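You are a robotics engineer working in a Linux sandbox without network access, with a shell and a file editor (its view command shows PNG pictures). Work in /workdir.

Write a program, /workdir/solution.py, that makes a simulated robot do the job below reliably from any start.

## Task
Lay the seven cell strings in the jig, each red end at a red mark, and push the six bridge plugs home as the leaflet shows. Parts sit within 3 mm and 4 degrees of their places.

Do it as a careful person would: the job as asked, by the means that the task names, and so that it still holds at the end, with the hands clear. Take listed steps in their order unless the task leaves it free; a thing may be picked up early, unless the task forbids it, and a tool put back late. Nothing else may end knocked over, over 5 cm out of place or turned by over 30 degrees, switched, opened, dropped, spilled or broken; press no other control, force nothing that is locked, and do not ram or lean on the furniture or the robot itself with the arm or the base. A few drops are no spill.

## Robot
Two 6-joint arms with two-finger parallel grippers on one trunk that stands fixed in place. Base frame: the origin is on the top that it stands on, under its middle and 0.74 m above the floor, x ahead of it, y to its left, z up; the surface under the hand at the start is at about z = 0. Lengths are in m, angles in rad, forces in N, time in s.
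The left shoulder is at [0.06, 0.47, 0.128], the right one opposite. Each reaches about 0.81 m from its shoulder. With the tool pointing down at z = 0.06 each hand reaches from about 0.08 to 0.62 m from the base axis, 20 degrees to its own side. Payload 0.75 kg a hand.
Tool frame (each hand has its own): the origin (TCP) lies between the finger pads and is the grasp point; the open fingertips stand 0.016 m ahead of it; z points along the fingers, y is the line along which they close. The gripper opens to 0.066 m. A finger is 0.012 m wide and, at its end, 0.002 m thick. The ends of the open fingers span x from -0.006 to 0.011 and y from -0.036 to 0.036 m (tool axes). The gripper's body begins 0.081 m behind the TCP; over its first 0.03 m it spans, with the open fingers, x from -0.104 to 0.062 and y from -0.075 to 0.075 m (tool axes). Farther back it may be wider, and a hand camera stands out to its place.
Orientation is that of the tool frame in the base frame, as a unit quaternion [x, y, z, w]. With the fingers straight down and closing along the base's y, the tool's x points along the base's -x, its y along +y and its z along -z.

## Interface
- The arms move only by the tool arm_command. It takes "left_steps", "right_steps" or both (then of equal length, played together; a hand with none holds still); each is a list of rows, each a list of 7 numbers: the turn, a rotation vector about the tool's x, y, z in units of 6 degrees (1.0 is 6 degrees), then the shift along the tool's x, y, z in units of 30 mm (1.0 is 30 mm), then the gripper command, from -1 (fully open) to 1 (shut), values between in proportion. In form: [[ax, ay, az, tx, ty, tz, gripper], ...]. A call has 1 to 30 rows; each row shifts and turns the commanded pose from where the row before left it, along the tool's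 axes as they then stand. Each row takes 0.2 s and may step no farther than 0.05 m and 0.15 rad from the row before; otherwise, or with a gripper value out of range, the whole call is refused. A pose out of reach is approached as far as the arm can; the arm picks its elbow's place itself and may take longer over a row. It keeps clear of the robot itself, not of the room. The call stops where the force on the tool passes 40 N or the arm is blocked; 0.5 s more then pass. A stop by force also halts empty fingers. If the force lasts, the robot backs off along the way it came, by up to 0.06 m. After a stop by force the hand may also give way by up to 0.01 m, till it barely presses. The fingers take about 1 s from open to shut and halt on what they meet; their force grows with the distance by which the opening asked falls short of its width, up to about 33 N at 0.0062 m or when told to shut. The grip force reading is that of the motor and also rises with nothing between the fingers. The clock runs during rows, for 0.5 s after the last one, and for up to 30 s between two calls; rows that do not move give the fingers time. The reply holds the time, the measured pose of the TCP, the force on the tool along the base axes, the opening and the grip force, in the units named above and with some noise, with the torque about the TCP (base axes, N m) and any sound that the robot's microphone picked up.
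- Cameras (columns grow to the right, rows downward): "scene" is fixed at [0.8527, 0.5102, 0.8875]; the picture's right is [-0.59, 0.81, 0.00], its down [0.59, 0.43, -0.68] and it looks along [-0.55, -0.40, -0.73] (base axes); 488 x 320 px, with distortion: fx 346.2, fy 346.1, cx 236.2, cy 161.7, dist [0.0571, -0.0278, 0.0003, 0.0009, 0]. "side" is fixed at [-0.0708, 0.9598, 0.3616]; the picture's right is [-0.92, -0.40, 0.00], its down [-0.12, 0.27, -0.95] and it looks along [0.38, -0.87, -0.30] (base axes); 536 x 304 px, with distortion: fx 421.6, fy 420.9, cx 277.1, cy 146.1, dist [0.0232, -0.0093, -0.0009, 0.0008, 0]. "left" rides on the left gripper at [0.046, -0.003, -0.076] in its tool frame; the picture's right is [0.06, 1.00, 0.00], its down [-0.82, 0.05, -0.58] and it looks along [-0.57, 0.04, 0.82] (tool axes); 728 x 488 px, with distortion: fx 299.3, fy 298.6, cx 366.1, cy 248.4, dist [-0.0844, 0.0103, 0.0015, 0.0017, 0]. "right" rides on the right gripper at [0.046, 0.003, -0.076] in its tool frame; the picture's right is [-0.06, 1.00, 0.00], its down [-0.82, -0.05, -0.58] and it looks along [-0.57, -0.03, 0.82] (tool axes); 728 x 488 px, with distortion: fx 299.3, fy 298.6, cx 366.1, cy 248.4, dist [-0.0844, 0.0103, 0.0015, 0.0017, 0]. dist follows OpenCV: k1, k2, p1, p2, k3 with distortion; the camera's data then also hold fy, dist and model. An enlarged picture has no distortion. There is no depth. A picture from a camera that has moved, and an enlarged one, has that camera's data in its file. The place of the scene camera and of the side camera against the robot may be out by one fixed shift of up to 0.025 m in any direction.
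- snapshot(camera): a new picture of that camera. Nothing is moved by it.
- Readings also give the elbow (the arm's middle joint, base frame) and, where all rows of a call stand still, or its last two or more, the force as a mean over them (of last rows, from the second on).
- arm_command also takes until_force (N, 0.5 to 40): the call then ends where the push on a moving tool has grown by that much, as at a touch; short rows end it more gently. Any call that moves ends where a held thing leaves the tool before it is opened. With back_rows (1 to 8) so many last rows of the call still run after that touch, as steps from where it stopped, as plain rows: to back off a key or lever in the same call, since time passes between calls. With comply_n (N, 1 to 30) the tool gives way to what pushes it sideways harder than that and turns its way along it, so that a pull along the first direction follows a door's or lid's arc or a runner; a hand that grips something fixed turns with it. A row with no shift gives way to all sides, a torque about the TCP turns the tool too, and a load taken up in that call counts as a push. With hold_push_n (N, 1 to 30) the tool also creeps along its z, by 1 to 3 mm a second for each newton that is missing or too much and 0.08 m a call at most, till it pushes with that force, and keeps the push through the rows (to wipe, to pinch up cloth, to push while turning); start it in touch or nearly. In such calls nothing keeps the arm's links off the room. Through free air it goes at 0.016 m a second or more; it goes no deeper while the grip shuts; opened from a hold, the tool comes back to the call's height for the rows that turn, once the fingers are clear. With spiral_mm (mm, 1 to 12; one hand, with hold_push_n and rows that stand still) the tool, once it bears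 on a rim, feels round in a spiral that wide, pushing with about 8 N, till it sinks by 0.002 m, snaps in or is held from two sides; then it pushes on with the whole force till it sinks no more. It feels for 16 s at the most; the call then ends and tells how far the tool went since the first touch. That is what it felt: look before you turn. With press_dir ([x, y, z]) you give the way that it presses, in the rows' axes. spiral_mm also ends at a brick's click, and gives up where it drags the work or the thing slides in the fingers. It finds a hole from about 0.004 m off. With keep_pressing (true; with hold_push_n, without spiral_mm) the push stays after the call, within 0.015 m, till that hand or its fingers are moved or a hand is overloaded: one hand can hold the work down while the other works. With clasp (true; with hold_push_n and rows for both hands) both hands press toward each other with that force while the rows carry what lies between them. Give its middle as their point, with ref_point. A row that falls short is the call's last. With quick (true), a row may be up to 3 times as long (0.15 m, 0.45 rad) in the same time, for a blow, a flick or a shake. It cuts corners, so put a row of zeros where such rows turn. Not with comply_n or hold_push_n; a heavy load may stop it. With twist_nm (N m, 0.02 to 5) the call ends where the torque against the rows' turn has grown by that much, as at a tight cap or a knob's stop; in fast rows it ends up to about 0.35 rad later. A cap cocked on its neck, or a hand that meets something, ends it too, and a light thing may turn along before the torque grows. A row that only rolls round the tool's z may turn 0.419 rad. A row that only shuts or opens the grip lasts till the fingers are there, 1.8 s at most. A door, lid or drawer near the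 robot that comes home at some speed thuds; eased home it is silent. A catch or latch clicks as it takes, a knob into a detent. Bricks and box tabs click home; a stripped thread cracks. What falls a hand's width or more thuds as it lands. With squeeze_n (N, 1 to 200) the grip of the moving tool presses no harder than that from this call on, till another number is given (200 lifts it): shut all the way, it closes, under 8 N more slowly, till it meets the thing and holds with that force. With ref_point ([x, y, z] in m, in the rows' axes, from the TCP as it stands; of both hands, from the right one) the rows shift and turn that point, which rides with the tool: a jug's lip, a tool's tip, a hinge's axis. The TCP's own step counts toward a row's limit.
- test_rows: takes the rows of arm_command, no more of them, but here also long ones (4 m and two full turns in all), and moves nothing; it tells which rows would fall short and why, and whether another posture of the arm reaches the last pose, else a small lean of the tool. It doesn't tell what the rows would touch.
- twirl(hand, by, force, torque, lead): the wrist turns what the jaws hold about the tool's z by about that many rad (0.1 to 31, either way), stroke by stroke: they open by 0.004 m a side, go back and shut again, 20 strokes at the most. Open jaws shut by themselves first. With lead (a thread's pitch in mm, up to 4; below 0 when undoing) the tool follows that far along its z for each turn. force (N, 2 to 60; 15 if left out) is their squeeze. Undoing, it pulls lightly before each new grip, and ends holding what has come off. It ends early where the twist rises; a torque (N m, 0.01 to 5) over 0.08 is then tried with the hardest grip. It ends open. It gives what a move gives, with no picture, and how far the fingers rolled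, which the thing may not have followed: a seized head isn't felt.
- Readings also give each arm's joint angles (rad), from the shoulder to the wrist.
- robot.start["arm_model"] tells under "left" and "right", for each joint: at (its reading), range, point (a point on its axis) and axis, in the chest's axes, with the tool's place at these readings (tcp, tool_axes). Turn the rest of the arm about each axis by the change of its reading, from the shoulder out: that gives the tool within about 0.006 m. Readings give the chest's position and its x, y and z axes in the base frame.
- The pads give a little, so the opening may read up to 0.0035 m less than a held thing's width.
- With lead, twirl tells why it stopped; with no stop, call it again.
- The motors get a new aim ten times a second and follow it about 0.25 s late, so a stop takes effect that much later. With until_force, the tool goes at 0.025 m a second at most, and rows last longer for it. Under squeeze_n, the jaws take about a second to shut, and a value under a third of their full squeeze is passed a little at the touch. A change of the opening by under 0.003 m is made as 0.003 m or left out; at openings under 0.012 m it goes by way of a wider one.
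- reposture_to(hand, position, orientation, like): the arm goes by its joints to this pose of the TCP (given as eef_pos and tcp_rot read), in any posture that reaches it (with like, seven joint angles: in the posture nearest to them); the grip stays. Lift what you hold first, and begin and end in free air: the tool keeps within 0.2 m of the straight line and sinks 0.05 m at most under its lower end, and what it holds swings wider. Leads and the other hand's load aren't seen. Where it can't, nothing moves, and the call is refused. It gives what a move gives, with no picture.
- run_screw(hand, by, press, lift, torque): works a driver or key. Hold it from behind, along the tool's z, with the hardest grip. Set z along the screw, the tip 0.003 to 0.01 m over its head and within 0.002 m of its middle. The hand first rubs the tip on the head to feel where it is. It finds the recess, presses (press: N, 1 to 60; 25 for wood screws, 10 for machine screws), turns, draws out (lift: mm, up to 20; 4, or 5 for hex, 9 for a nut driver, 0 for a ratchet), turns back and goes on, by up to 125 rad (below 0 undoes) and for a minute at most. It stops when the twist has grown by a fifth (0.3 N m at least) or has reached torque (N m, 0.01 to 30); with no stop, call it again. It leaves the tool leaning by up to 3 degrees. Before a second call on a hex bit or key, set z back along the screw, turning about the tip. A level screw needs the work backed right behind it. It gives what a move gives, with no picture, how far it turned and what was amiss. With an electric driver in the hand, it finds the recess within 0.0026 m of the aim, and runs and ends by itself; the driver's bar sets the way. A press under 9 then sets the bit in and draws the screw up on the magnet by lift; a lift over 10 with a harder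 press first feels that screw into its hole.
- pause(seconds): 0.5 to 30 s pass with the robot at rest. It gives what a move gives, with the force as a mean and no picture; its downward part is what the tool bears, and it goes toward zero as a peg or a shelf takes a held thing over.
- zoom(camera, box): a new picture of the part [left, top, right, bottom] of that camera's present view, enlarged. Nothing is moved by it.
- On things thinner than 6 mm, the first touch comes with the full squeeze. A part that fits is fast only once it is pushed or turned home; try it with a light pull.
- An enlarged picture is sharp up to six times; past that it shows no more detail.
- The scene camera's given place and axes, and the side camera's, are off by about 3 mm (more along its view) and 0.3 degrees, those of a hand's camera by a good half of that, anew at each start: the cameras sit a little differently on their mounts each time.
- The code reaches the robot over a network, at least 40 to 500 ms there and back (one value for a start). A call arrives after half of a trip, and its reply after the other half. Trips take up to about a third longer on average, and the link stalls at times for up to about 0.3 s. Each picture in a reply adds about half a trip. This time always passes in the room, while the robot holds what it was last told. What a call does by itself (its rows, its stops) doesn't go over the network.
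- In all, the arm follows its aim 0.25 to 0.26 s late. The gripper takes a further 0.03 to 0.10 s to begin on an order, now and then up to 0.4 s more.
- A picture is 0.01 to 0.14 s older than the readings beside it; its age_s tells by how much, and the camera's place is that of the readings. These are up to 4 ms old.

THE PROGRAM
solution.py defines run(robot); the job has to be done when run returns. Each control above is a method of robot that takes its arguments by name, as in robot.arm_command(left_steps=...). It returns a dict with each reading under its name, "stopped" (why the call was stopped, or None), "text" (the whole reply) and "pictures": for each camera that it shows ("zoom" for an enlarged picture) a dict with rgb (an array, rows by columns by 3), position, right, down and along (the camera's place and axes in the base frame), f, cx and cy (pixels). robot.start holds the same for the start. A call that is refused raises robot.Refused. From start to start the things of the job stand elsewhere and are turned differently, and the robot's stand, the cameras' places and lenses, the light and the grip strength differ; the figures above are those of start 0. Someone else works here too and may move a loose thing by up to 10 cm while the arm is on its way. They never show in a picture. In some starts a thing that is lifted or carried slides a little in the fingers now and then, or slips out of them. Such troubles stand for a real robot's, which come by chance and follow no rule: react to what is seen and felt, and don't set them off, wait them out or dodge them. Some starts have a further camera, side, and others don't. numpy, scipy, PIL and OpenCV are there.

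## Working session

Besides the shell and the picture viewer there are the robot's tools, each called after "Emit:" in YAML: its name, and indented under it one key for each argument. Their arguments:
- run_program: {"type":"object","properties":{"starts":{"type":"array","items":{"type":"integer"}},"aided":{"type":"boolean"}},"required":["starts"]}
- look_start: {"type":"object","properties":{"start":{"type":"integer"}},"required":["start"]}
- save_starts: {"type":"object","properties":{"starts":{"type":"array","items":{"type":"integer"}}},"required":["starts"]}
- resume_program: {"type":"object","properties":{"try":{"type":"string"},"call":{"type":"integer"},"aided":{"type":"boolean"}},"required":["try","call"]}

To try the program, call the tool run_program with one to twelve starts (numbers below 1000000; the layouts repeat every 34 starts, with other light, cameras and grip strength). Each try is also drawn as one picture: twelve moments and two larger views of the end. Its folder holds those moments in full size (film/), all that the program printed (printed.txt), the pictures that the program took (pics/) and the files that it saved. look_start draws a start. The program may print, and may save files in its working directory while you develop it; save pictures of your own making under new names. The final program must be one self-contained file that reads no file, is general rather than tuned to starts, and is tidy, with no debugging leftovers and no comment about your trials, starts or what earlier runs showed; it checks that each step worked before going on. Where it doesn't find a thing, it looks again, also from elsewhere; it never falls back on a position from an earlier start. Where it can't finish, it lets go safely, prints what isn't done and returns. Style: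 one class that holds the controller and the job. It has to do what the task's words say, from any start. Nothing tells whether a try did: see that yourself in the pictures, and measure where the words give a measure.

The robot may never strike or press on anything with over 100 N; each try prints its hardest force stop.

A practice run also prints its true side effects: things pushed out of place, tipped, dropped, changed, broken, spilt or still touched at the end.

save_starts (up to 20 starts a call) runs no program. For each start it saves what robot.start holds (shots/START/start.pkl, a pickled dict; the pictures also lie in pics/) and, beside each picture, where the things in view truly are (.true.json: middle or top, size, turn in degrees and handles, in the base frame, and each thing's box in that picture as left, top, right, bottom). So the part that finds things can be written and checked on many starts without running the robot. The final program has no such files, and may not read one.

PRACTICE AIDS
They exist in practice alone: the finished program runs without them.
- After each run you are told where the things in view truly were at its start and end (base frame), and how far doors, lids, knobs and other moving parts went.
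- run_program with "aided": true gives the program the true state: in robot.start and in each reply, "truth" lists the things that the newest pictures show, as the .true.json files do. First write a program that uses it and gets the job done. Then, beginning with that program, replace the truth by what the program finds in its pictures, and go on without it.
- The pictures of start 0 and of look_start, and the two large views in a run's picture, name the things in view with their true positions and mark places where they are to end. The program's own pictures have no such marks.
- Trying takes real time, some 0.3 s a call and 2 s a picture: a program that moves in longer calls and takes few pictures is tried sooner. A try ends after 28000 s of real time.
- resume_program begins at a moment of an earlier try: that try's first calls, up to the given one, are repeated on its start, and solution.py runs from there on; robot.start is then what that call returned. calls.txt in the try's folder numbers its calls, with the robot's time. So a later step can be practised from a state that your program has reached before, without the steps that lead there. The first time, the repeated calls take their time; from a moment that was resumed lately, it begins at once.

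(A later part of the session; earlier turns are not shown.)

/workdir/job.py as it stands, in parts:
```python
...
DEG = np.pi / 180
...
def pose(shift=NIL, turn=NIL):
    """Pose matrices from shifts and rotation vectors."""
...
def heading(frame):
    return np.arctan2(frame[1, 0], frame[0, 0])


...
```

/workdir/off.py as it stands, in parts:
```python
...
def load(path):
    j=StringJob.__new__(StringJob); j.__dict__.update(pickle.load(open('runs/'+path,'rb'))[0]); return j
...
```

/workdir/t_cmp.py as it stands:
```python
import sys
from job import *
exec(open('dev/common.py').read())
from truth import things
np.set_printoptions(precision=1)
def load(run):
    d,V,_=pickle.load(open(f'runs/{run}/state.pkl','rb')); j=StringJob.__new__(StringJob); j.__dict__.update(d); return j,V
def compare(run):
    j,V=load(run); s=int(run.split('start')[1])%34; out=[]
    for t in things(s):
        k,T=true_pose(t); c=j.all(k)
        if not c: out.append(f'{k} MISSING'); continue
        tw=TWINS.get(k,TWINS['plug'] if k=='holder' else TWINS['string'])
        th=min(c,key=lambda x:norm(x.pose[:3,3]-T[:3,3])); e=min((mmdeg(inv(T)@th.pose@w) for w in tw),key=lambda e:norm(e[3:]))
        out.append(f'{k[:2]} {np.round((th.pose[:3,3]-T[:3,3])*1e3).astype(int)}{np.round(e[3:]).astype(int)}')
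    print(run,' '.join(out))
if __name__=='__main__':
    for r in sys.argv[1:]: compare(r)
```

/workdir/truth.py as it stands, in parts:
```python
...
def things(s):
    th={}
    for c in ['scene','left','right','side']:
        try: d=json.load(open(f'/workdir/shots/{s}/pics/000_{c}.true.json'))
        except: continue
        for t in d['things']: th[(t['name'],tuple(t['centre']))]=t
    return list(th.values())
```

View /workdir/start0/pics/000_scene.png

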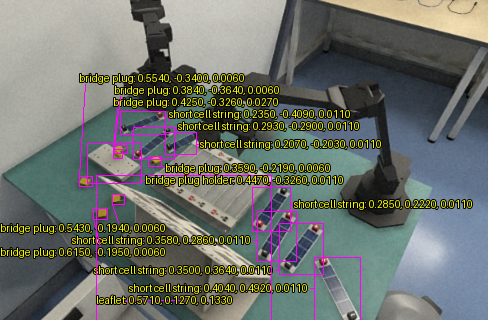

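```bash
cd /workdir && for r in 024_start1 025_start1; do echo == $r; cat runs/$r/trace.txt | cut -c1-220; done; cat runs/019_start1/trace.txt | cut -c1-200 | head -120
```

```text
== 024_start1
== bridge plug 1 right lean 35 True
hover [ 0.3  1.4  1.4  0.1 -0.  -0.3]
down [0.  1.5 0. ] [ 0.7  2.8 -1.3  0.6 -0.8  0.3] [-2.8 -1.8  8.4]
down [-0.5 -0.7  0. ] [ 0.6  2.7 -1.5  0.4 -0.7  0.5] [1.4 4.9 7.9]
down [-1.  -2.9  0. ] [ 0.9  1.8 -2.4  0.5 -0.8  0.8] [ 2.   5.6 10.1]
down [-1.7 -4.4  0. ] [-1.3 -1.3 -2.2  0.7 -0.4  0.4] [ 4.8  7.  -1.5]
down [-0.7 -3.3  0. ] [-0.2 -0.7 -3.1  0.6 -0.3  0.1] [-4.4 -5.4  2.4]
down [-0.6 -2.8  0. ] [-0.2 -0.3 -4.2  0.4 -0.1  0.1] [-1.8 -1.5  2.1]
([0.414, -0.066, 0.04], -90.0, 1, [0.02, 0.06])
  f 6 tip [ 0.3 -0.1 -1.8] rot [ 1.4  1.  -0.8] q-ref [-10.5  -2.6   3.6  26.  -15.1   0.6] F [2.7 0.  9.2] 
  f 10 tip [-0.8 -0.1 -6.3] rot [ 1.8  2.1 -1.5] q-ref [-15.5   1.6  -1.3  50.5 -14.5  -6.3] F [ 7.4  4.9 11.6] 
pushed [ -0.1  -0.2 -10.9   1.8  -0.2  -0.4] ([0.414, -0.066, 0.034], -91.0, 2, [0.014, 0.054])
released [ 0.4 -0.6  5.6  1.  -0.7 -0.7] ([0.414, -0.066, 0.034], -90.0, 2, [0.014, 0.054])
press with right 0.0
== 025_start1
== bridge plug 1 right lean 35 True
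hover [ 0.2  1.6  1.1 -0.3  0.   0.2]
down [0.  1.5 0. ] [-0.1  3.7 -1.4 -0.  -0.9  0.5] [-3.8 -6.7  5.2]
down [ 0.  -1.5  0. ] [-0.1  3.8 -2.1  0.4 -0.7  1.3] [ 0.   3.9 13. ]
down [ 0.2 -4.5  0. ] [-0.3 -0.7 -2.8  0.4 -0.4  0.3] [ 6.4 11.4 -2. ]
down [ 0.4 -4.   0. ] [-0.1  0.1 -2.7  0.5 -0.3  0.6] [-2.7 -2.9  3. ]
down [ 0.5 -4.   0. ] [ 0.6 -0.3 -4.3  0.6 -0.3  0.4] [-1.6 -2.3  4.1]
([0.414, -0.066, 0.04], -90.0, 1, [0.02, 0.059])
  f 6 tip [-0.5  0.3 -1.8] rot [ 1.2  1.  -0.8] q-ref [ -8.4  -1.8   1.8  25.9 -11.5   1.1] F [ 0.7 -3.   7.9] 
  f 10 tip [-1.2  0.2 -5.7] rot [ 1.6  2.  -1.5] q-ref [-13.4   2.5  -5.1  49.3  -7.9  -6.6] F [ 4.9  1.1 12.9] 
pushed [ 0.5  0.8 -9.5  1.7  0.  -0.3] ([0.414, -0.066, 0.034], -91.0, 1, [0.014, 0.054])
released [ 0.5 -0.7  5.9  0.1 -0.2 -0.9] ([0.414, -0.066, 0.034], -90.0, 1, [0.014, 0.054])
press with right 0.0
top moved [ 1.2 -0.6 -3.6]
  f 4 tip [-1.1  0.9 -0.5] rot [ 0.2 -0.   0.3] q-ref [ 2.2 -2.7  4.8  1.3 -4.7 -2.8] F [ 3.5  3.2 10.1] 
  f 8 tip [-1.5  0.5 -1.6] rot [-0.   0.1  0.3] q-ref [ 2.2 -0.7  4.9  1.3 -2.9 -2.8] F [-4.8 -3.7 10.8] 
  f 12 tip [-1.4 -0.  -6.4] rot [-0.4  0.3  0.3] q-ref [ 2.2  7.5  2.7 -0.7 -1.9 -2.8] F [ 0.4  1.1 15.3] heard: snap
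pressed [ 0.1 -0.3 -1.6 -0.1  1.7 -0. ] ([0.414, -0.066, 0.028], -90.0, 0, [0.008, 0.047])
== bridge plug 2 right lean 35 True
hover [0.  0.2 0.9 0.2 2.2 0.3]
down [1.5 0.  0. ] [ 0.7  0.7 -2.4 -0.4 -1.   0.3] [-1.9 -1.5 10.5]
down [ 1.  -0.6  0. ] [ 0.7  0.3 -2.8 -0.5 -0.8  0.6] [-6.4 -7.4  8.7]
down [ 0.4 -0.8  0. ] [ 0.8  0.4 -2.6 -0.3 -0.7  0.1] [ 0.6  6.  11.2]
down [-0.3 -1.1  0. ] [-0.1 -0.2 -4.4 -0.2  0.1  0.2] [ 3.5  8.1 -1.8]
([0.414, 0.024, 0.04], 90.0, 1, [0.021, 0.06])
released [ 0.5 -0.3 11.5 -0.2 -0.9 -0.2] ([0.414, 0.024, 0.04], 90.0, 1, [0.02, 0.06])
press with left 5.1
top moved [-0.5  0.9  1.4]
  f 4 tip [-3.2 -0.6 -4.8] rot [ 0.2  0.6 -0. ] q-ref [-3.   3.3 -0.4 -5.5  6.4 -1.6] F [-9.1 11.6  3.1] 
  f 8 tip [-3.8 -0.3 -7.6] rot [0.2 0.8 0. ] q-ref [-2.   2.7  3.6 -9.5  5.  -1.2] F [ 2.7 -2.6 12. ] 
  f 12 tip [-3.4 -0.6 -6.8] rot [-0.2  0.9  0. ] q-ref [ -0.   -0.4  -2.7 -14.6  10.3   1.3] F [-3.   2.9 16.4] 
  f 15 tip [-3.2  0.2 -8. ] rot [-0.2  1.   0.1] q-ref [  2.   -1.1   5.4 -16.6   3.9   1.2] F [-2.2  2.  19.9] 
  f 18 tip [-3.1  0.1 -7.8] rot [-0.3  1.   0.1] q-ref [  2.   -3.5   5.1 -16.6   4.7   1.4] F [-7.   9.5 20.2] 
  f 21 tip [-2.8  0.5 -9. ] rot [-0.3  1.2  0.2] q-ref [  4.   -1.5   5.7 -19.6   4.    1.4] F [ 2.  -2.4 27.4] 
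  f 24 tip [-2.7 -0.3 -8.7] rot [-0.6  1.1  0.2] q-ref [  4.   -3.9   5.7 -21.6   1.4   1.6] F [ 7.8 -8.8 32.5] 
  f 27 tip [-3.9 -0.4 -9.9] rot [-0.7  1.5  0.3] q-ref [  5.   -1.8   6.3 -28.6   2.7   1.6] F [-9.7 14.4 26.7] 
  f 27 tip [-2.8  0.1 -9.6] rot [-0.7  1.5  0.4] q-ref [  7.   -2.3   2.3 -28.7   6.2   1.8] F [-6.5  9.1 28.7] 
pressed [-0.4  0.5  4.6 -0.3  0.6  0.3] ([0.414, 0.024, 0.032], 90.0, 1, [0.012, 0.051])
== bridge plug 4 right lean 20 True
hover [-0.9  1.7  1.7  0.3 -0.1  0.3]
down [-1.  1.  0.] [-0.9  4.  -1.7  0.4 -0.1 -0.2] [-2.8 -2.  12.7]
down [-0.3 -2.2  0. ] [ 0.4  2.5 -1.6  1.  -0.1  0. ] [1.5 9.  1.9]
down [-0.6 -4.1  0. ] [ 0.4 -0.7 -3.6  1.  -0.2  0.4] [1.6 9.4 1.4]
([0.205, -0.111, 0.041], -90.0, 2, [0.021, 0.061])
  f 6 tip [-0.5  0.5 -0.9] rot [ 0.8  0.9 -0.9] q-ref [ -9.1  -2.9   3.6  18.8 -12.1   0.4] F [ 1.8 -1.2  6.3] 
  f 10 tip [-0.5  0.  -1.9] rot [ 0.9  1.6 -1.6] q-ref [-16.1  -2.6   0.3  33.7  -9.4  -4.1] F [ 4.3 -1.2 12.3] 
  f 14 tip [-1.3  0.1 -4. ] rot [ 0.9  2.  -1.9] q-ref [-18.1   0.6  -2.   42.6  -8.5  -4.8] F [ 6.2  3.9 18.4] 
  f 18 tip [-3.5  0.3 -4.9] rot [ 1.1  2.8 -2.5] q-ref [-21.1  -3.2  -4.8  62.6  -4.6 -11.2] F [ 6.1  0.6 22.6] 
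  f 22 tip [-5.5  1.  -5.9] rot [ 1.5  3.5 -2.9] q-ref [-23.1  -4.9  -5.   77.4  -7.  -12.7] F [ 7.8  2.9 30.2] 
  f 26 tip [-5.1  0.5 -6.7] rot [ 1.7  3.8 -3.4] q-ref [-28.1  -6.6  -4.2  85.3  -8.4 -14.2] F [ 9.1 -0.2 30.6] 
pushed [ 0.5  1.2 -8.3  2.6 -5.5  0.2] ([0.204, -0.111, 0.036], -90.0, 7, [0.015, 0.056])
released [-0.3 -1.2  7.   0.9 -2.  -1. ] ([0.205, -0.111, 0.036], -90.0, 4, [0.015, 0.056])
press with right 0.0
top moved [ 1.2 -0.  -0.8]
  f 4 tip [0.2 0.  0.1] rot [0.1 0.  0.1] q-ref [-1.   1.3  3.1  1.3 -6.  -3. ] F [-0.9 -2.8  4.4] 
  f 8 tip [ 0.7  0.3 -1.1] rot [ 0.1 -0.1  0.1] q-ref [-1.   2.3  1.  -0.7 -5.  -3. ] F [0.8 2.3 9.2] 
  f 12 tip [ 1.1  0.2 -3.2] rot [-0.  -0.1  0.2] q-ref [-1.   4.5  1.2 -2.7 -6.4 -3. ] F [ 2.2  4.2 14.6] 
  f 15 tip [ 1.3  0.3 -7.1] rot [-0.1 -0.1  0.1] q-ref [-1.   9.3  1.  -3.7 -9.  -1. ] F [ 4.2  5.8 13.5] heard: snap
pressed [ 0.3 -0.2 -2.   0.6  1.2  0.2] ([0.206, -0.111, 0.028], -90.0, 0, [0.008, 0.047])
== bridge plug 5 right lean 55 True
hover [ 2.9  1.3  2.5  0.8 -4.2 -0.2]
down [0. 0. 0.] [ 1.7  0.5 -3.5  0.4 -1.5  1. ] [ -9.6 -12.8   5. ]
down [-1.4 -0.4  0. ] [ 2.4  1.3 -3.9  0.6  0.8 -0.5] [-4.2 -5.3  6.5]
([0.21, -0.02, 0.042], -93.0, 16, [0.021, 0.062])
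  f 6 tip [ 0.4  0.1 -0.2] rot [-0.1 -2.2  0.8] q-ref [  8.9 -11.9  -2.9 -33.4  -8.7  -3.1] F [-4.9 -1.5 18.5] 
  f 10 tip [ 3.7 -1.3 -5.4] rot [-0.8 -4.3  1.3] q-ref [ 11.9 -12.3  -9.9 -69.2 -17.5  -2.8] F [-1.5  3.6 25.2] 
pushed [ 5.8 -0.6 -7.1  0.1 -4.4  1. ] ([0.211, -0.021, 0.039], -90.0, 18, [0.019, 0.06])
released [ 1.8  3.   5.3 -0.9  3.6 -1. ] ([0.212, -0.021, 0.038], -90.0, 21, [0.018, 0.059])
press with right 0.0
   7.8   add -> jig [311.2  -0.   23. ] z [ 0. -0.  1.]
  66.8   survey ('leaflet', 'holder', 'string', 'plug')
  71.7    add -> holder [ 451.6 -338.4   -0. ] z [-0.  0.  1.]
  71.7    add -> string [ 267.6 -320.8    0. ] z [ 0. -0.  1.]
  71.7    add -> string [ 283.6 -216.6    0. ] z [ 0. -0.  1.]
  71.7    add -> plug [ 430.9 -400.5   22. ] z [-0. -0.  1.]
  71.7    add -> plug [ 428.9 -338.4   22. ] z [-0.  0.  1.]
  71.7    add -> plug [ 427.4 -276.3   22. ] z [-0.  0.  1.]
  83.4    add -> string [192.3 220.1   0. ] z [0. 0. 1.]
  92.0    add -> plug [ 577.1 -224.     5.7] z [-1. -0.  0.]
  92.0    add -> plug [ 611.1 -298.3    6.1] z [-1.  0. -0.]
 118.9    add -> string [ 269.1 -492.     0. ] z [-0. -0.  1.]
 124.3    add -> string [314.4 375.4   0. ] z [-0.  0.  1.]
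 124.3    add -> string [322.6 459.5   0. ] z [-0.  0.  1.]
 124.3    add -> leaflet [478.  182.7   0. ] z [-0.5  0.   0.9]
 151.3    add -> string [233.7 296.2   0. ] z [-0. -0.  1.]
 168.4    add -> plug [ 501.4 -191.7    5.9] z [-1.  0.  0.]
 168.4  prepare -> (True, {'jig': 1, 'string': 7, 'plug': 6, 'holder': 1, 'leaflet': 1})
 168.4  fill == the string of lane 1
 168.4   pick right [ 267.6 -320.8    0. ] > [ 311.4 -133.5   19. ] lean -0 cost 0.17 the string of lane 1
 176.0    measure -> 0.97 148 [-0.4 -0.  -0.5 -0.1  0.  -0. ]
 184.8    settle -> True off [-1.2 -0.2 -1.5]
 189.2    measure -> 0.83 86 [ 0.  -0.3  0.1  0.  -0.2 -0.2]
 189.2   pick -> True w 0.0169
 189.2   put right [ 269.5 -321.    33.7] > [ 311.4 -133.5   19. ] lean -0 cost 0.55 the string of lane 1
 199.1    measure -> 0.85 86 [-0.5 -0.1  0.8 -0.3  0.  -0. ]
 212.3     lower -> [-0.2 -0.1 -0.3  0.2 -0.   0.2]
 214.1    lay -> [-0.9 -0.3  1.9 -0.2  1.3  0.1]
 219.8     measure -> 0.96 135 [ 1.4  0.1 -2.8  0.2 -1.8 -0.2]
 219.8    sits -> True [ 0.3 -0.4 -0.6  0.  -0.1 -0. ]
 219.8  fill == the string of lane 3
 219.8   pick right [ 283.6 -216.6    0. ] > [310.7 -43.5  19. ] lean -0 cost 0.17 the string of lane 3
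 222.7    measure -> 0.97 150 [ 0.4 -0.2  0.6  0.1 -0.   0.1]
 235.8    measure -> 0.94 95 [ 0.3 -0.4  0.4 -0.4 -0.2  0.1]
 235.8   pick -> True w 0.0169
 235.8   put right [ 282.5 -216.2   34.8] > [310.7 -43.5  19. ] lean -1 cost 0.14 the string of lane 3
 240.7    measure -> 0.83 84 [-0.4  0.3  0.3 -0.1 -0.  -0.1]
 251.9      settle -> True off [ 1.  -1.4 -1.5]
 253.8     lower -> [-1.   0.1 -0.1  0.2 -0.1  0.2]
 255.6    lay -> [-0.6 -0.4  2.7  0.2  1.2  0.1]
 261.4     measure -> 0.96 129 [ 0.9  0.4 -3.1 -0.3 -1.3 -0.1]
 261.4    sits -> True [ 0.1  0.  -0.6 -0.1 -0.   0. ]
 261.4  fill == the string of lane 5
 261.4   pick left [192.3 220.1   0. ] > [310.   46.5  19. ] lean -0 cost 0.17 the string of lane 5
 274.8    measure -> 0.99 152 [ 0.7 -0.   0.9  0.  -0.   0. ]
 291.4    measure -> 0.96 95 [ 0.4  1.   0.3  0.2 -0.1  0.5]
 291.4   pick -> True w 0.0169
 291.4   put left [194.1 221.5  36.2] > [310.   46.5  19. ] lean -1 cost 0.46 the string of lane 5
 301.3    measure -> 0.90 90 [-0.3 -0.5 -0.1 -0.2 -0.1 -0.2]
 311.1     lower -> [-0.2 -0.5  0.2 -0.  -0.   0.2]
 312.9    lay -> [ 0.7 -0.1  2.8  0.1  1.2  0.2]
 318.6     measure -> 1.00 147 [-0.3  0.2 -3.2 -0.1 -1.3 -0.1]
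 318.6    sits -> True [ 0.1 -0.2 -0.5 -0.   0.1  0.2]
 318.6  fill == the string of lane 7
 318.6   pick left [314.4 375.4   0. ] > [309.2 136.5  19. ] lean -0 cost 0.17 the string of lane 7
 322.8    measure -> 1.00 154 [ 1.9 -0.1  2.3 -0.  -0.   0. ]
 336.0    measure -> 0.97 97 [ 0.1  1.2 -0.3  0.1 -0.1  0.1]
 336.0   pick -> True w 0.0169
 336.0   put left [311.7 376.3  36.4] > [309.2 136.5  19. ] lean -0 cost 0.10 the string of lane 7
 339.8    measure -> 0.95 96 [-0.1  0.1 -0.1 -0.  -0.  -0.1]
 344.5     lower -> [ 1.  -0.2 -0.5 -0.  -0.2  0.2]
 346.2    lay -> [ 1.  -0.2  2.2 -0.1  1.4  0.3]
 352.1     measure -> 0.99 145 [-0.7  0.3 -3.1  0.2 -1.4 -0.1]
 352.1    sits -> True [-0.  -0.2 -0.6  0.1  0.1  0.2]
 352.1  fill == the string of lane 2
 352.1   pick right [ 269.1 -492.     0. ] > [311.  -88.5  19. ] lean 25 cost 0.92 the string of lane 2
 362.0    measure -> 0.95 146 [-0.2  0.1 -0.7 -0.   0.1 -0. ]
 377.2    measure -> 0.97 69 [ 0.1  0.1 -0.3  0.  -0.3 -0.2]
 377.2   pick -> True w 0.0169
 377.2   put right [ 271.  -491.6   33.9] > [311.  -88.5  19. ] lean 24 cost 0.90 the string of lane 2
 383.6    measure -> 0.93 67 [-1.2 -0.4  0.7 -0.1  0.   0.1]
 395.3     lower -> [ 0.4 -0.3 -0.8  0.1  0.  -0.2]
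 397.0    lay -> [ 1.8  0.3  1.1  0.2  1.  -0.2]
 402.6     measure -> 0.99 108 [-2.   0.4 -1.9 -0.1 -0.1  0.2]
 402.6    sits -> False [-0.3  0.3 -1.2  0.1  0.7  0. ]
 402.6   pick right [310.7 -88.1  17.9] > [311.  -88.5  19. ] lean 0 cost 0.37 the string of lane 2
 411.6    measure -> 0.96 129 [-0.   0.1  0.  -0.1  0.   0. ]
 431.7    measure -> 0.95 92 [-1.3  1.1  1.5  0.4  0.2  0.3]
 431.7   pick -> True w 0.0169
 431.7   put right [311.4 -88.8  53.7] > [311.  -88.5  19. ] lean 0 cost 0.26 the string of lane 2
 433.9    measure -> 0.87 84 [ 0.3 -0.1  0.7  0.1 -0.1  0. ]
 440.3     lower -> [-0.7  0.5  0.   0.4 -0.2 -0.1]
 442.0    lay -> [-1.1  0.8  1.8  0.3 -1.4 -0.2]
 447.8     measure -> 0.95 126 [ 0.7  0.  -3.1 -0.3  1.9 -0.1]
 447.8    sits -> True [ 0.2  0.4 -0.6  0.   0.  -0.2]
 447.8  fill == the string of lane 4
 447.8   pick left [233.7 296.2   0. ] > [310.3   1.5  19. ] lean 0 cost 0.17 the string of lane 4
 460.4    measure -> 0.98 151 [-1.1  0.1  1.3  0.   0.   0. ]
 475.4    measure -> 0.93 93 [-0.4 -0.7  0.1 -0.2  0.1  0.2]
 475.4   pick -> True w 0.0169
 475.4   put left [236.1 296.1  36.2] > [310.3   1.5  19. ] lean 0 cost 0.15 the string of lane 4
 486.0    measure -> 0.93 93 [ 0.  -0.3 -0.2  0.1  0.  -0.1]
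 497.3      settle -> True off [-0.6 -0.7  1.8]
 499.4     lower -> [ 0.2 -0.1 -0.1 -0.1  0.   0.2]
 501.1    lay -> [ 1.9 -0.7  2.7 -0.3 -1.2  0.2]
 506.9     measure -> 0.97 142 [-2.7  0.3 -3.7  0.4  1.4 -0.3]
 506.9    sits -> True [-0.2 -0.6 -0.5  0.1 -0.1 -0.1]
 506.9  fill == the string of lane 6
 506.9   pick left [322.6 459.5   0. ] > [309.6  91.5  19. ] lean -0 cost 0.17 the string of lane 6
 512.1    measure -> 0.99 152 [ 1.9 -0.1  2.3 -0.  -0.1  0. ]
 528.8    measure -> 0.97 97 [-0.3 -0.3  0.4 -0.  -0.1 -0.1]
 528.8   pick -> True w 0.0169
 528.8   put left [320.4 460.2  35. ] > [309.6  91.5  19. ] lean -0 cost 0.25 the string of lane 6
 539.4    measure -> 0.92 94 [-1.1  0.3  0.5  0.4 -0.   0. ]
 552.8     lower -> [ 0.2 -1.2  0.5 -0.2 -0.1 -0.2]
 554.5    lay -> [-1.  -0.8  2.1 -0.   1.1 -0.2]
 560.3     measure -> 0.99 146 [ 1.2  0.3 -2.9  0.3 -1.4  0.3]
 560.3    sits -> True [ 0.2 -0.4 -0.4  0.3  0.   0.1]
 560.3  fill == bridge plug 1
 560.3   pick right [ 427.4 -276.3   22. ] > [414.9 -65.1  27.5] lean 35 cost 0.06 bridge plug 1
 572.3    measure -> 1.00 51 [ 1.6 -0.1 -1.8 -0.3  0.1 -0.5]
 590.9    measure -> 0.90 55 [-0.2 -0.5  0.6 -0.1  0.8 -0.1]
 590.9   pick -> True w 0.0289
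 590.9   put right [ 428.1 -276.7   53.8] > [414.9 -65.1  27.5] lean 36 cost 0.01 bridge plug 1
 595.7    measure -> 0.93 57 [ 0.7 -0.8  0.7  0.  -1.  -0.1]
 618.8     play_rows -> 10 F [ 0.2 -0.1 -0.6] the right tool went since the first touch: [-0.0004, -0.0054, -0.0088] stopped in row 3 (right hand): it sank and bears again, or is held from two sides; 
 620.0     measure -> 0.96 44 [-0.8 -0.5  2.  -0.8  3.3  0.6]
 620.0    insert -> True [ 1.2  0.1  1.2 -0.1  2.8  0.3]
 626.4     measure -> 1.00 62 [ 0.2 -0.3  1.2 -0.3  0.3 -0.6]
 626.4    sits -> False [ 1.5 -0.3  5.8 -0.5  3.3 -0.3]
```

```bash
cd /workdir && cat truth.py | head -40; cat t_plan.py; python3 - <<'E'
import json,glob
d=json.load(open(glob.glob('shots/1/pics/*scene*.true.json')[0]))
T=d['things'] if isinstance(d,dict) else d
for t in T[:30]: print({k:v for k,v in t.items() if k!='box'})
if isinstance(d,dict): print({k:v for k,v in d.items() if k!='things'})
E
```

```text
import json,numpy as np
def things(s):
    th={}
    for c in ['scene','left','right','side']:
        try: d=json.load(open(f'/workdir/shots/{s}/pics/000_{c}.true.json'))
        except: continue
        for t in d['things']: th[(t['name'],tuple(t['centre']))]=t
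    return list(th.values())
from t_cmp import *
for run in sys.argv[1:]:
    j,V=load(run)
    for g in j.goals:
        for step in range(4):
            t0=time.time(); th=[t for t in j.all(g.kind) if t.goal is None]; h=j.plan(g,th)
            if h is None: print(g.name,'NO PLAN',[t.pose[:3,3]*1e3 for t in th]); break
            lean=np.degrees(np.arctan2(h.grasp[0,2],-h.grasp[2,2]))
            print(g.name,h.arm.name,h.source[:3,3]*1e3,'->',h.target[:3,3]*1e3,'lean',round(lean),'cost',round(h.cost,2),h.stop and h.stop.name,round(time.time()-t0,1),'s')
            h.thing.pose=h.target
            if h.stop is g: h.thing.goal=g; break
{'name': 'short cell string', 'centre': [0.323, 0.459, 0.011], 'size': [0.04, 0.17, 0.021], 'yaw': 88.0, 'tilt': 0, 'foot_top_z': [0.0, 0.021]}
{'name': 'short cell string', 'centre': [0.314, 0.376, 0.011], 'size': [0.04, 0.17, 0.021], 'yaw': 96.0, 'tilt': 0, 'foot_top_z': [0.0, 0.021]}
{'name': 'short cell string', 'centre': [0.235, 0.296, 0.011], 'size': [0.04, 0.17, 0.021], 'yaw': 88.0, 'tilt': 0, 'foot_top_z': [0.0, 0.021]}
{'name': 'short cell string', 'centre': [0.194, 0.222, 0.011], 'size': [0.04, 0.17, 0.021], 'yaw': -87.0, 'tilt': 0, 'foot_top_z': [0.0, 0.021]}
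{'name': 'short cell string', 'centre': [0.279, -0.216, 0.011], 'size': [0.04, 0.17, 0.021], 'yaw': 96.0, 'tilt': 0, 'foot_top_z': [0.0, 0.021]}
{'name': 'short cell string', 'centre': [0.262, -0.32, 0.011], 'size': [0.04, 0.17, 0.021], 'yaw': -96.0, 'tilt': 0, 'foot_top_z': [0.0, 0.021]}
{'name': 'short cell string', 'centre': [0.262, -0.488, 0.011], 'size': [0.04, 0.17, 0.021], 'yaw': -141.0, 'tilt': 0, 'foot_top_z': [0.0, 0.021]}
{'name': 'bridge plug', 'centre': [0.422, -0.277, 0.027], 'size': [0.03, 0.012, 0.039], 'yaw': -89.0, 'tilt': 0, 'foot_top_z': [0.007, 0.046]}
{'name': 'bridge plug', 'centre': [0.566, -0.222, 0.006], 'size': [0.03, 0.012, 0.039], 'yaw': -86.0, 'tilt': 90, 'foot_top_z': [0.0, 0.012]}
{'name': 'bridge plug', 'centre': [0.423, -0.339, 0.027], 'size': [0.03, 0.012, 0.039], 'yaw': -89.0, 'tilt': 0, 'foot_top_z': [0.007, 0.046]}
{'name': 'bridge plug', 'centre': [0.494, -0.189, 0.006], 'size': [0.03, 0.012, 0.039], 'yaw': -131.0, 'tilt': 90, 'foot_top_z': [0.0, 0.012]}
{'name': 'bridge plug', 'centre': [0.425, -0.401, 0.027], 'size': [0.03, 0.012, 0.039], 'yaw': -89.0, 'tilt': 0, 'foot_top_z': [0.007, 0.046]}
{'name': 'bridge plug', 'centre': [0.606, -0.293, 0.006], 'size': [0.03, 0.012, 0.039], 'yaw': 167.0, 'tilt': 90, 'foot_top_z': [0.0, 0.012]}
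{'name': 'leaflet', 'centre': [0.57, 0.183, 0.133], 'size': [0.42, 0.193, 0.265], 'yaw': -89.0, 'tilt': 0, 'foot_top_z': [0.0, 0.265]}
{'name': 'bridge plug holder', 'centre': [0.445, -0.339, 0.011], 'size': [0.18, 0.08, 0.022], 'yaw': -89.0, 'tilt': 0, 'foot_top_z': [0.0, 0.022]}
{'time_s': 0.0}
```

```bash
cd /workdir && python3 - <<'E'
from truth import *
for s in range(34):
    T=things(s); L=[t for t in T if t['name']=='leaflet']; H=[t for t in T if 'holder' in t['name']]
    P=[t for t in T if t['name']=='bridge plug']
    print(s,L and L[0]['centre'][:2],H and (H[0]['centre'][:2],H[0]['yaw']),[(t['centre'][0],t['centre'][1],int(t['yaw'])) for t in P if t['tilt']>45])
E
for r in runs/016_start0 runs/011_start2 runs/011_start3; do grep -h "jig" $r/printed.txt $r/trace.txt 2>/dev/null | head -2; done
```

```text
0 [0.571, 0.127] ([0.447, -0.326], -91.0) [(0.359, -0.219, -102), (0.543, -0.194, 47), (0.615, -0.195, -132), (0.384, -0.364, 81), (0.554, -0.34, 109)]
1 [0.57, 0.183] ([0.445, -0.339], -89.0) [(0.566, -0.222, -86), (0.494, -0.189, -131), (0.606, -0.293, 167)]
2 [0.57, 0.115] ([0.45, -0.363], -90.0) [(0.502, -0.158, -58), (0.532, -0.226, -137), (0.585, -0.371, 38), (0.427, -0.524, 65)]
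3 [0.632, 0.153] ([0.5, -0.313], -90.0) [(0.486, -0.201, -123), (0.573, -0.24, 142), (0.42, -0.409, -122), (0.685, -0.28, 10)]
4 [0.631, 0.138] ([0.5, -0.363], -90.0) [(0.434, -0.249, -151), (0.559, -0.172, -7), (0.605, -0.253, -48), (0.416, -0.405, -155), (0.573, -0.475, 20)]
5 [0.637, 0.072] ([0.502, -0.394], -91.0) [(0.46, -0.282, 78), (0.503, -0.197, 64), (0.652, -0.26, -113), (0.608, -0.333, 119)]
6 [0.625, 0.066] ([0.5, -0.363], -90.0) [(0.49, -0.233, -16), (0.585, -0.221, -6), (0.703, -0.256, 63), (0.385, -0.406, -82), (0.501, -0.529, 31)]
7 [0.612, 0.15] ([0.489, -0.295], -89.0) [(0.627, -0.18, 121), (0.624, -0.266, 83), (0.485, -0.441, 107), (0.573, -0.403, -159)]
8 [0.62, 0.024] ([0.5, -0.363], -90.0) [(0.512, -0.229, -74), (0.681, -0.257, 164), (0.696, -0.344, 94), (0.421, -0.419, 157), (0.689, -0.44, -26)]
9 [0.629, 0.104] ([0.5, -0.363], -90.0) [(0.408, -0.283, 103), (0.618, -0.343, -37), (0.452, -0.528, 134), (0.621, -0.461, 132)]
10 [0.567, 0.193] ([0.45, -0.313], -90.0) [(0.516, -0.106, 130), (0.582, -0.173, 118), (0.509, -0.438, 163), (0.582, -0.28, 84)]
11 [0.575, 0.095] ([0.45, -0.313], -90.0) [(0.431, -0.186, 114), (0.536, -0.203, 168), (0.595, -0.177, -1), (0.423, -0.445, -93), (0.59, -0.3, 66)]
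12 [0.63, 0.09] ([0.5, -0.363], -90.0) [(0.423, -0.256, -81), (0.66, -0.291, 120), (0.42, -0.489, 23), (0.511, -0.507, -134)]
13 [0.612, 0.136] ([0.5, -0.363], -90.0) [(0.445, -0.256, -172), (0.552, -0.126, -147), (0.425, -0.486, -33), (0.637, -0.339, 93)]
14 [0.617, 0.069] ([0.489, -0.387], -93.0) [(0.511, -0.24, 33), (0.589, -0.252, 66), (0.683, -0.264, 112), (0.467, -0.496, 55), (0.669, -0.368, -42)]
15 [0.582, 0.061] ([0.45, -0.363], -90.0) [(0.504, -0.208, 5), (0.353, -0.459, -55), (0.618, -0.253, -136), (0.377, -0.486, -152), (0.608, -0.332, 161)]
16 [0.625, 0.037] ([0.499, -0.376], -87.0) [(0.544, -0.232, 13), (0.433, -0.414, 119), (0.632, -0.297, -50), (0.609, -0.433, -18)]
17 [0.634, 0.08] ([0.49, -0.382], -89.0) [(0.501, -0.233, 68), (0.614, -0.312, -143), (0.684, -0.31, -20)]
18 [0.618, 0.069] ([0.5, -0.363], -90.0) [(0.627, -0.258, 69), (0.414, -0.402, -47), (0.608, -0.424, -36), (0.428, -0.514, -161), (0.609, -0.365, 78)]
19 [0.637, 0.072] ([0.496, -0.346], -88.0) [(0.687, -0.198, 3), (0.607, -0.302, 168), (0.474, -0.508, 29), (0.691, -0.349, 106)]
20 [0.616, 0.075] ([0.5, -0.363], -90.0) [(0.537, -0.187, -173), (0.591, -0.35, -115), (0.39, -0.442, -51), (0.482, -0.548, -84)]
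21 [0.572, 0.217] ([0.45, -0.313], -90.0) [(0.373, -0.385, -159), (0.526, -0.316, -93), (0.394, -0.483, 111), (0.632, -0.425, 170)]
22 [0.582, 0.11] ([0.45, -0.313], -90.0) [(0.412, -0.203, -74), (0.57, -0.204, -119), (0.555, -0.315, 33), (0.368, -0.341, -96), (0.635, -0.262, 178)]
23 [0.61, 0.101] ([0.5, -0.363], -90.0) [(0.427, -0.28, 7), (0.6, -0.228, 74), (0.431, -0.393, -43), (0.593, -0.3, -9), (0.407, -0.466, 70)]
24 [0.568, 0.146] ([0.45, -0.313], -90.0) [(0.504, -0.107, -100), (0.633, -0.157, 55), (0.386, -0.331, -77), (0.582, -0.338, 175), (0.4, -0.435, 41), (0.575, -0.4, -100)]
25 [0.623, 0.177] ([0.492, -0.381], -85.0) [(0.605, -0.11, -84), (0.629, -0.287, -23), (0.557, -0.428, 2)]
26 [0.63, 0.105] ([0.49, -0.386], -94.0) [(0.584, -0.185, -53), (0.51, -0.238, 131), (0.648, -0.353, -24), (0.582, -0.456, -157)]
27 [0.52, 0.041] ([0.451, -0.341], -59.0) [(0.347, -0.501, -175), (0.48, -0.527, 76)]
28 [0.565, 0.11] ([0.45, -0.313], -90.0) [(0.544, -0.194, 57), (0.541, -0.332, 113), (0.459, -0.447, -159), (0.627, -0.414, 6)]
29 [0.634, 0.063] ([0.5, -0.363], -90.0) [(0.456, -0.254, -116), (0.526, -0.213, -26), (0.604, -0.249, -154), (0.648, -0.354, 30)]
30 [0.571, 0.086] ([0.45, -0.313], -90.0) [(0.563, -0.195, 19), (0.644, -0.277, 152), (0.479, -0.471, -113), (0.581, -0.424, 49)]
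31 [0.632, 0.053] ([0.489, -0.355], -88.0) [(0.558, -0.213, -30), (0.631, -0.293, 168), (0.616, -0.356, -36), (0.64, -0.452, -81)]
32 [0.634, 0.046] ([0.5, -0.363], -90.0) [(0.607, -0.335, -94), (0.427, -0.557, -62), (0.618, -0.476, 13)]
33 [0.628, 0.032] ([0.5, -0.363], -90.0) [(0.608, -0.251, 88), (0.418, -0.377, 94), (0.665, -0.341, -122), (0.59, -0.378, -100), (0.653, -0.431, -5)]
True cpu 13 pics 42 {'jig': 1, 'string': 7, 'plug': 6, 'holder': 1, 'leaflet': 1} lost 0 wall -0.599
```

```bash
cd /workdir && ls runs/011_start3 runs/011_start2; cat runs/011_start3/printed.txt | head -20; cat t_cmp.py; python3 - <<'E'
import pickle,glob
from job import *
for f in glob.glob('runs/011_start*/*.pkl')+glob.glob('runs/016*/*.pkl'):
    try:
        d=pickle.load(open(f,'rb'))[0]; print(f,d['jig'].pose[:3,3],heading(d['jig'].pose)/DEG)
    except Exception as e: print(f,e)
E
```

```text
runs/011_start2:
calls.txt
film
film.png
log.pkl
pics
printed.txt
solution.py

runs/011_start3:
calls.txt
film
film.png
log.pkl
pics
printed.txt
solution.py
import sys
from job import *
exec(open('dev/common.py').read())
from truth import things
np.set_printoptions(precision=1)
def load(run):
    d,V,_=pickle.load(open(f'runs/{run}/state.pkl','rb')); j=StringJob.__new__(StringJob); j.__dict__.update(d); return j,V
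def compare(run):
    j,V=load(run); s=int(run.split('start')[1])%34; out=[]
    for t in things(s):
        k,T=true_pose(t); c=j.all(k)
        if not c: out.append(f'{k} MISSING'); continue
        tw=TWINS.get(k,TWINS['plug'] if k=='holder' else TWINS['string'])
        th=min(c,key=lambda x:norm(x.pose[:3,3]-T[:3,3])); e=min((mmdeg(inv(T)@th.pose@w) for w in tw),key=lambda e:norm(e[3:]))
        out.append(f'{k[:2]} {np.round((th.pose[:3,3]-T[:3,3])*1e3).astype(int)}{np.round(e[3:]).astype(int)}')
    print(run,' '.join(out))
if __name__=='__main__':
    for r in sys.argv[1:]: compare(r)
runs/011_start3/log.pkl tuple indices must be integers or slices, not str
runs/011_start1/log.pkl tuple indices must be integers or slices, not str
runs/011_start0/log.pkl tuple indices must be integers or slices, not str
runs/011_start2/log.pkl tuple indices must be integers or slices, not str
runs/016_start0/state.pkl [ 0.31356545 -0.00070326  0.0232393 ] -0.18980528054314308
runs/016_start1/state.pkl [0.31174615 0.00165437 0.023497  ] 0.6270603913880236
```

Emit:
look_start:
  start: 8

```text
time: 0.0
left_eef_pos: [0.2864, 0.0195, 0.2124]
left_tcp_rot: [0.004, 1.0, 0.01, -0.005]
left_force: [-0.7, 0.9, -0.2]
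left_ft_torque: [0.0, 0.0, -0.02]
left_grip_width: 0.0659
left_grip_force: 0.0
left_joint angles: [1.105, 0.592, 0.0, 0.749, 0.002, 1.824, 1.098]
left_elbow: [0.1569, 0.2759, 0.344]
right_eef_pos: [0.3297, -0.2565, 0.2445]
right_tcp_rot: [-0.003, 1.0, -0.005, -0.006]
right_force: [-0.4, 0.6, -0.3]
right_ft_torque: [0.0, 0.0, -0.01]
right_grip_width: 0.0659
right_grip_force: 0.1
right_joint angles: [0.67, -0.038, 0.0, 1.564, -0.002, 1.635, 0.663]
right_elbow: [0.0969, -0.44, 0.4299]
chest position: [0.0001, 0.0002, 0.1281]
chest axes: [[1.0, -0.0002, 0.0], [0.0002, 1.0, 0.0], [0.0, 0.0, 1.0]]
pictures: runs/027_start8/pics/000_scene.png, runs/027_start8/pics/000_right.png, runs/027_start8/pics/000_left.png, runs/027_start8/pics/000_side.png
```

```bash
cd /workdir && ls -t runs/025_start1/pics | head -30; tail -50 runs/025_start1/calls.txt | cut -c1-100 | head -60; cat mont.py
```

```text
111_right.json
111_right.png
113_zoom.json
113_zoom.png
122_zoom.json
122_zoom.png
124_zoom.json
124_zoom.png
130_zoom.json
130_zoom.png
132_zoom.json
132_zoom.png
135_zoom.json
135_zoom.png
137_zoom.json
137_zoom.png
139_zoom.json
139_zoom.png
141_zoom.json
141_zoom.png
142_right.json
142_right.png
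147_zoom.json
147_zoom.png
148_right.json
148_right.png
152_zoom.json
152_zoom.png
153_right.json
153_right.png
247 435.7 s arm_command
248 436.1 s zoom
249 438.3 s arm_command
250 440.4 s arm_command
251 442.1 s arm_command
252 443.8 s arm_command
253 445.5 s arm_command
254 447.2 s arm_command
255 448.9 s arm_command
256 450.1 s reposture_to
257 452.2 s arm_command
258 454.1 s arm_command
259 454.5 s zoom
260 455.1 s snapshot
261 462.3 s arm_command
262 463.8 s arm_command
263 464.2 s snapshot
264 464.9 s zoom
265 467.8 s arm_command
266 469.6 s arm_command
267 471.5 s arm_command
268 473.2 s arm_command
269 475.7 s arm_command
270 476.1 s zoom
271 482.6 s arm_command
272 483.0 s zoom
273 485.8 s arm_command
274 487.5 s arm_command
275 489.3 s arm_command
276 491.0 s arm_command
277 492.7 s arm_command
278 493.1 s zoom
279 496.1 s arm_command
280 496.5 s zoom
281 498.9 s arm_command
282 499.3 s zoom
283 500.0 s snapshot
284 501.9 s arm_command
285 503.6 s arm_command
286 504.8 s reposture_to
287 505.2 s zoom
288 505.9 s snapshot
289 507.8 s arm_command
290 509.9 s arm_command
291 511.8 s arm_command
292 512.2 s zoom
293 512.9 s snapshot
294 520.0 s arm_command
295 521.9 s arm_command
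296 522.3 s zoom
import sys, cv2, numpy as np
def mont(files, out, cols=2, scale=1.0):
    ims=[cv2.imread(f) if isinstance(f,str) else f for f in files]
    ims=[cv2.resize(i,None,fx=scale,fy=scale,interpolation=cv2.INTER_CUBIC if scale>1 else cv2.INTER_AREA) for i in ims]
    h=max(i.shape[0] for i in ims); w=max(i.shape[1] for i in ims)
    rows=(len(ims)+cols-1)//cols
    M=np.zeros((rows*h,cols*w,3),np.uint8)
    for k,i in enumerate(ims):
        M[(k//cols)*h:(k//cols)*h+i.shape[0],(k%cols)*w:(k%cols)*w+i.shape[1]]=i
    cv2.imwrite(out,M)
if __name__=='__main__':
    mont(sys.argv[4:],sys.argv[1],int(sys.argv[2]),float(sys.argv[3]))
```

```bash
cd /workdir && P=runs/025_start1/pics && python3 mont.py v/m.png 2 0.9 $P/124_zoom.png $P/130_zoom.png $P/132_zoom.png $P/135_zoom.png $P/137_zoom.png $P/139_zoom.png
```

```text
(no output)
```

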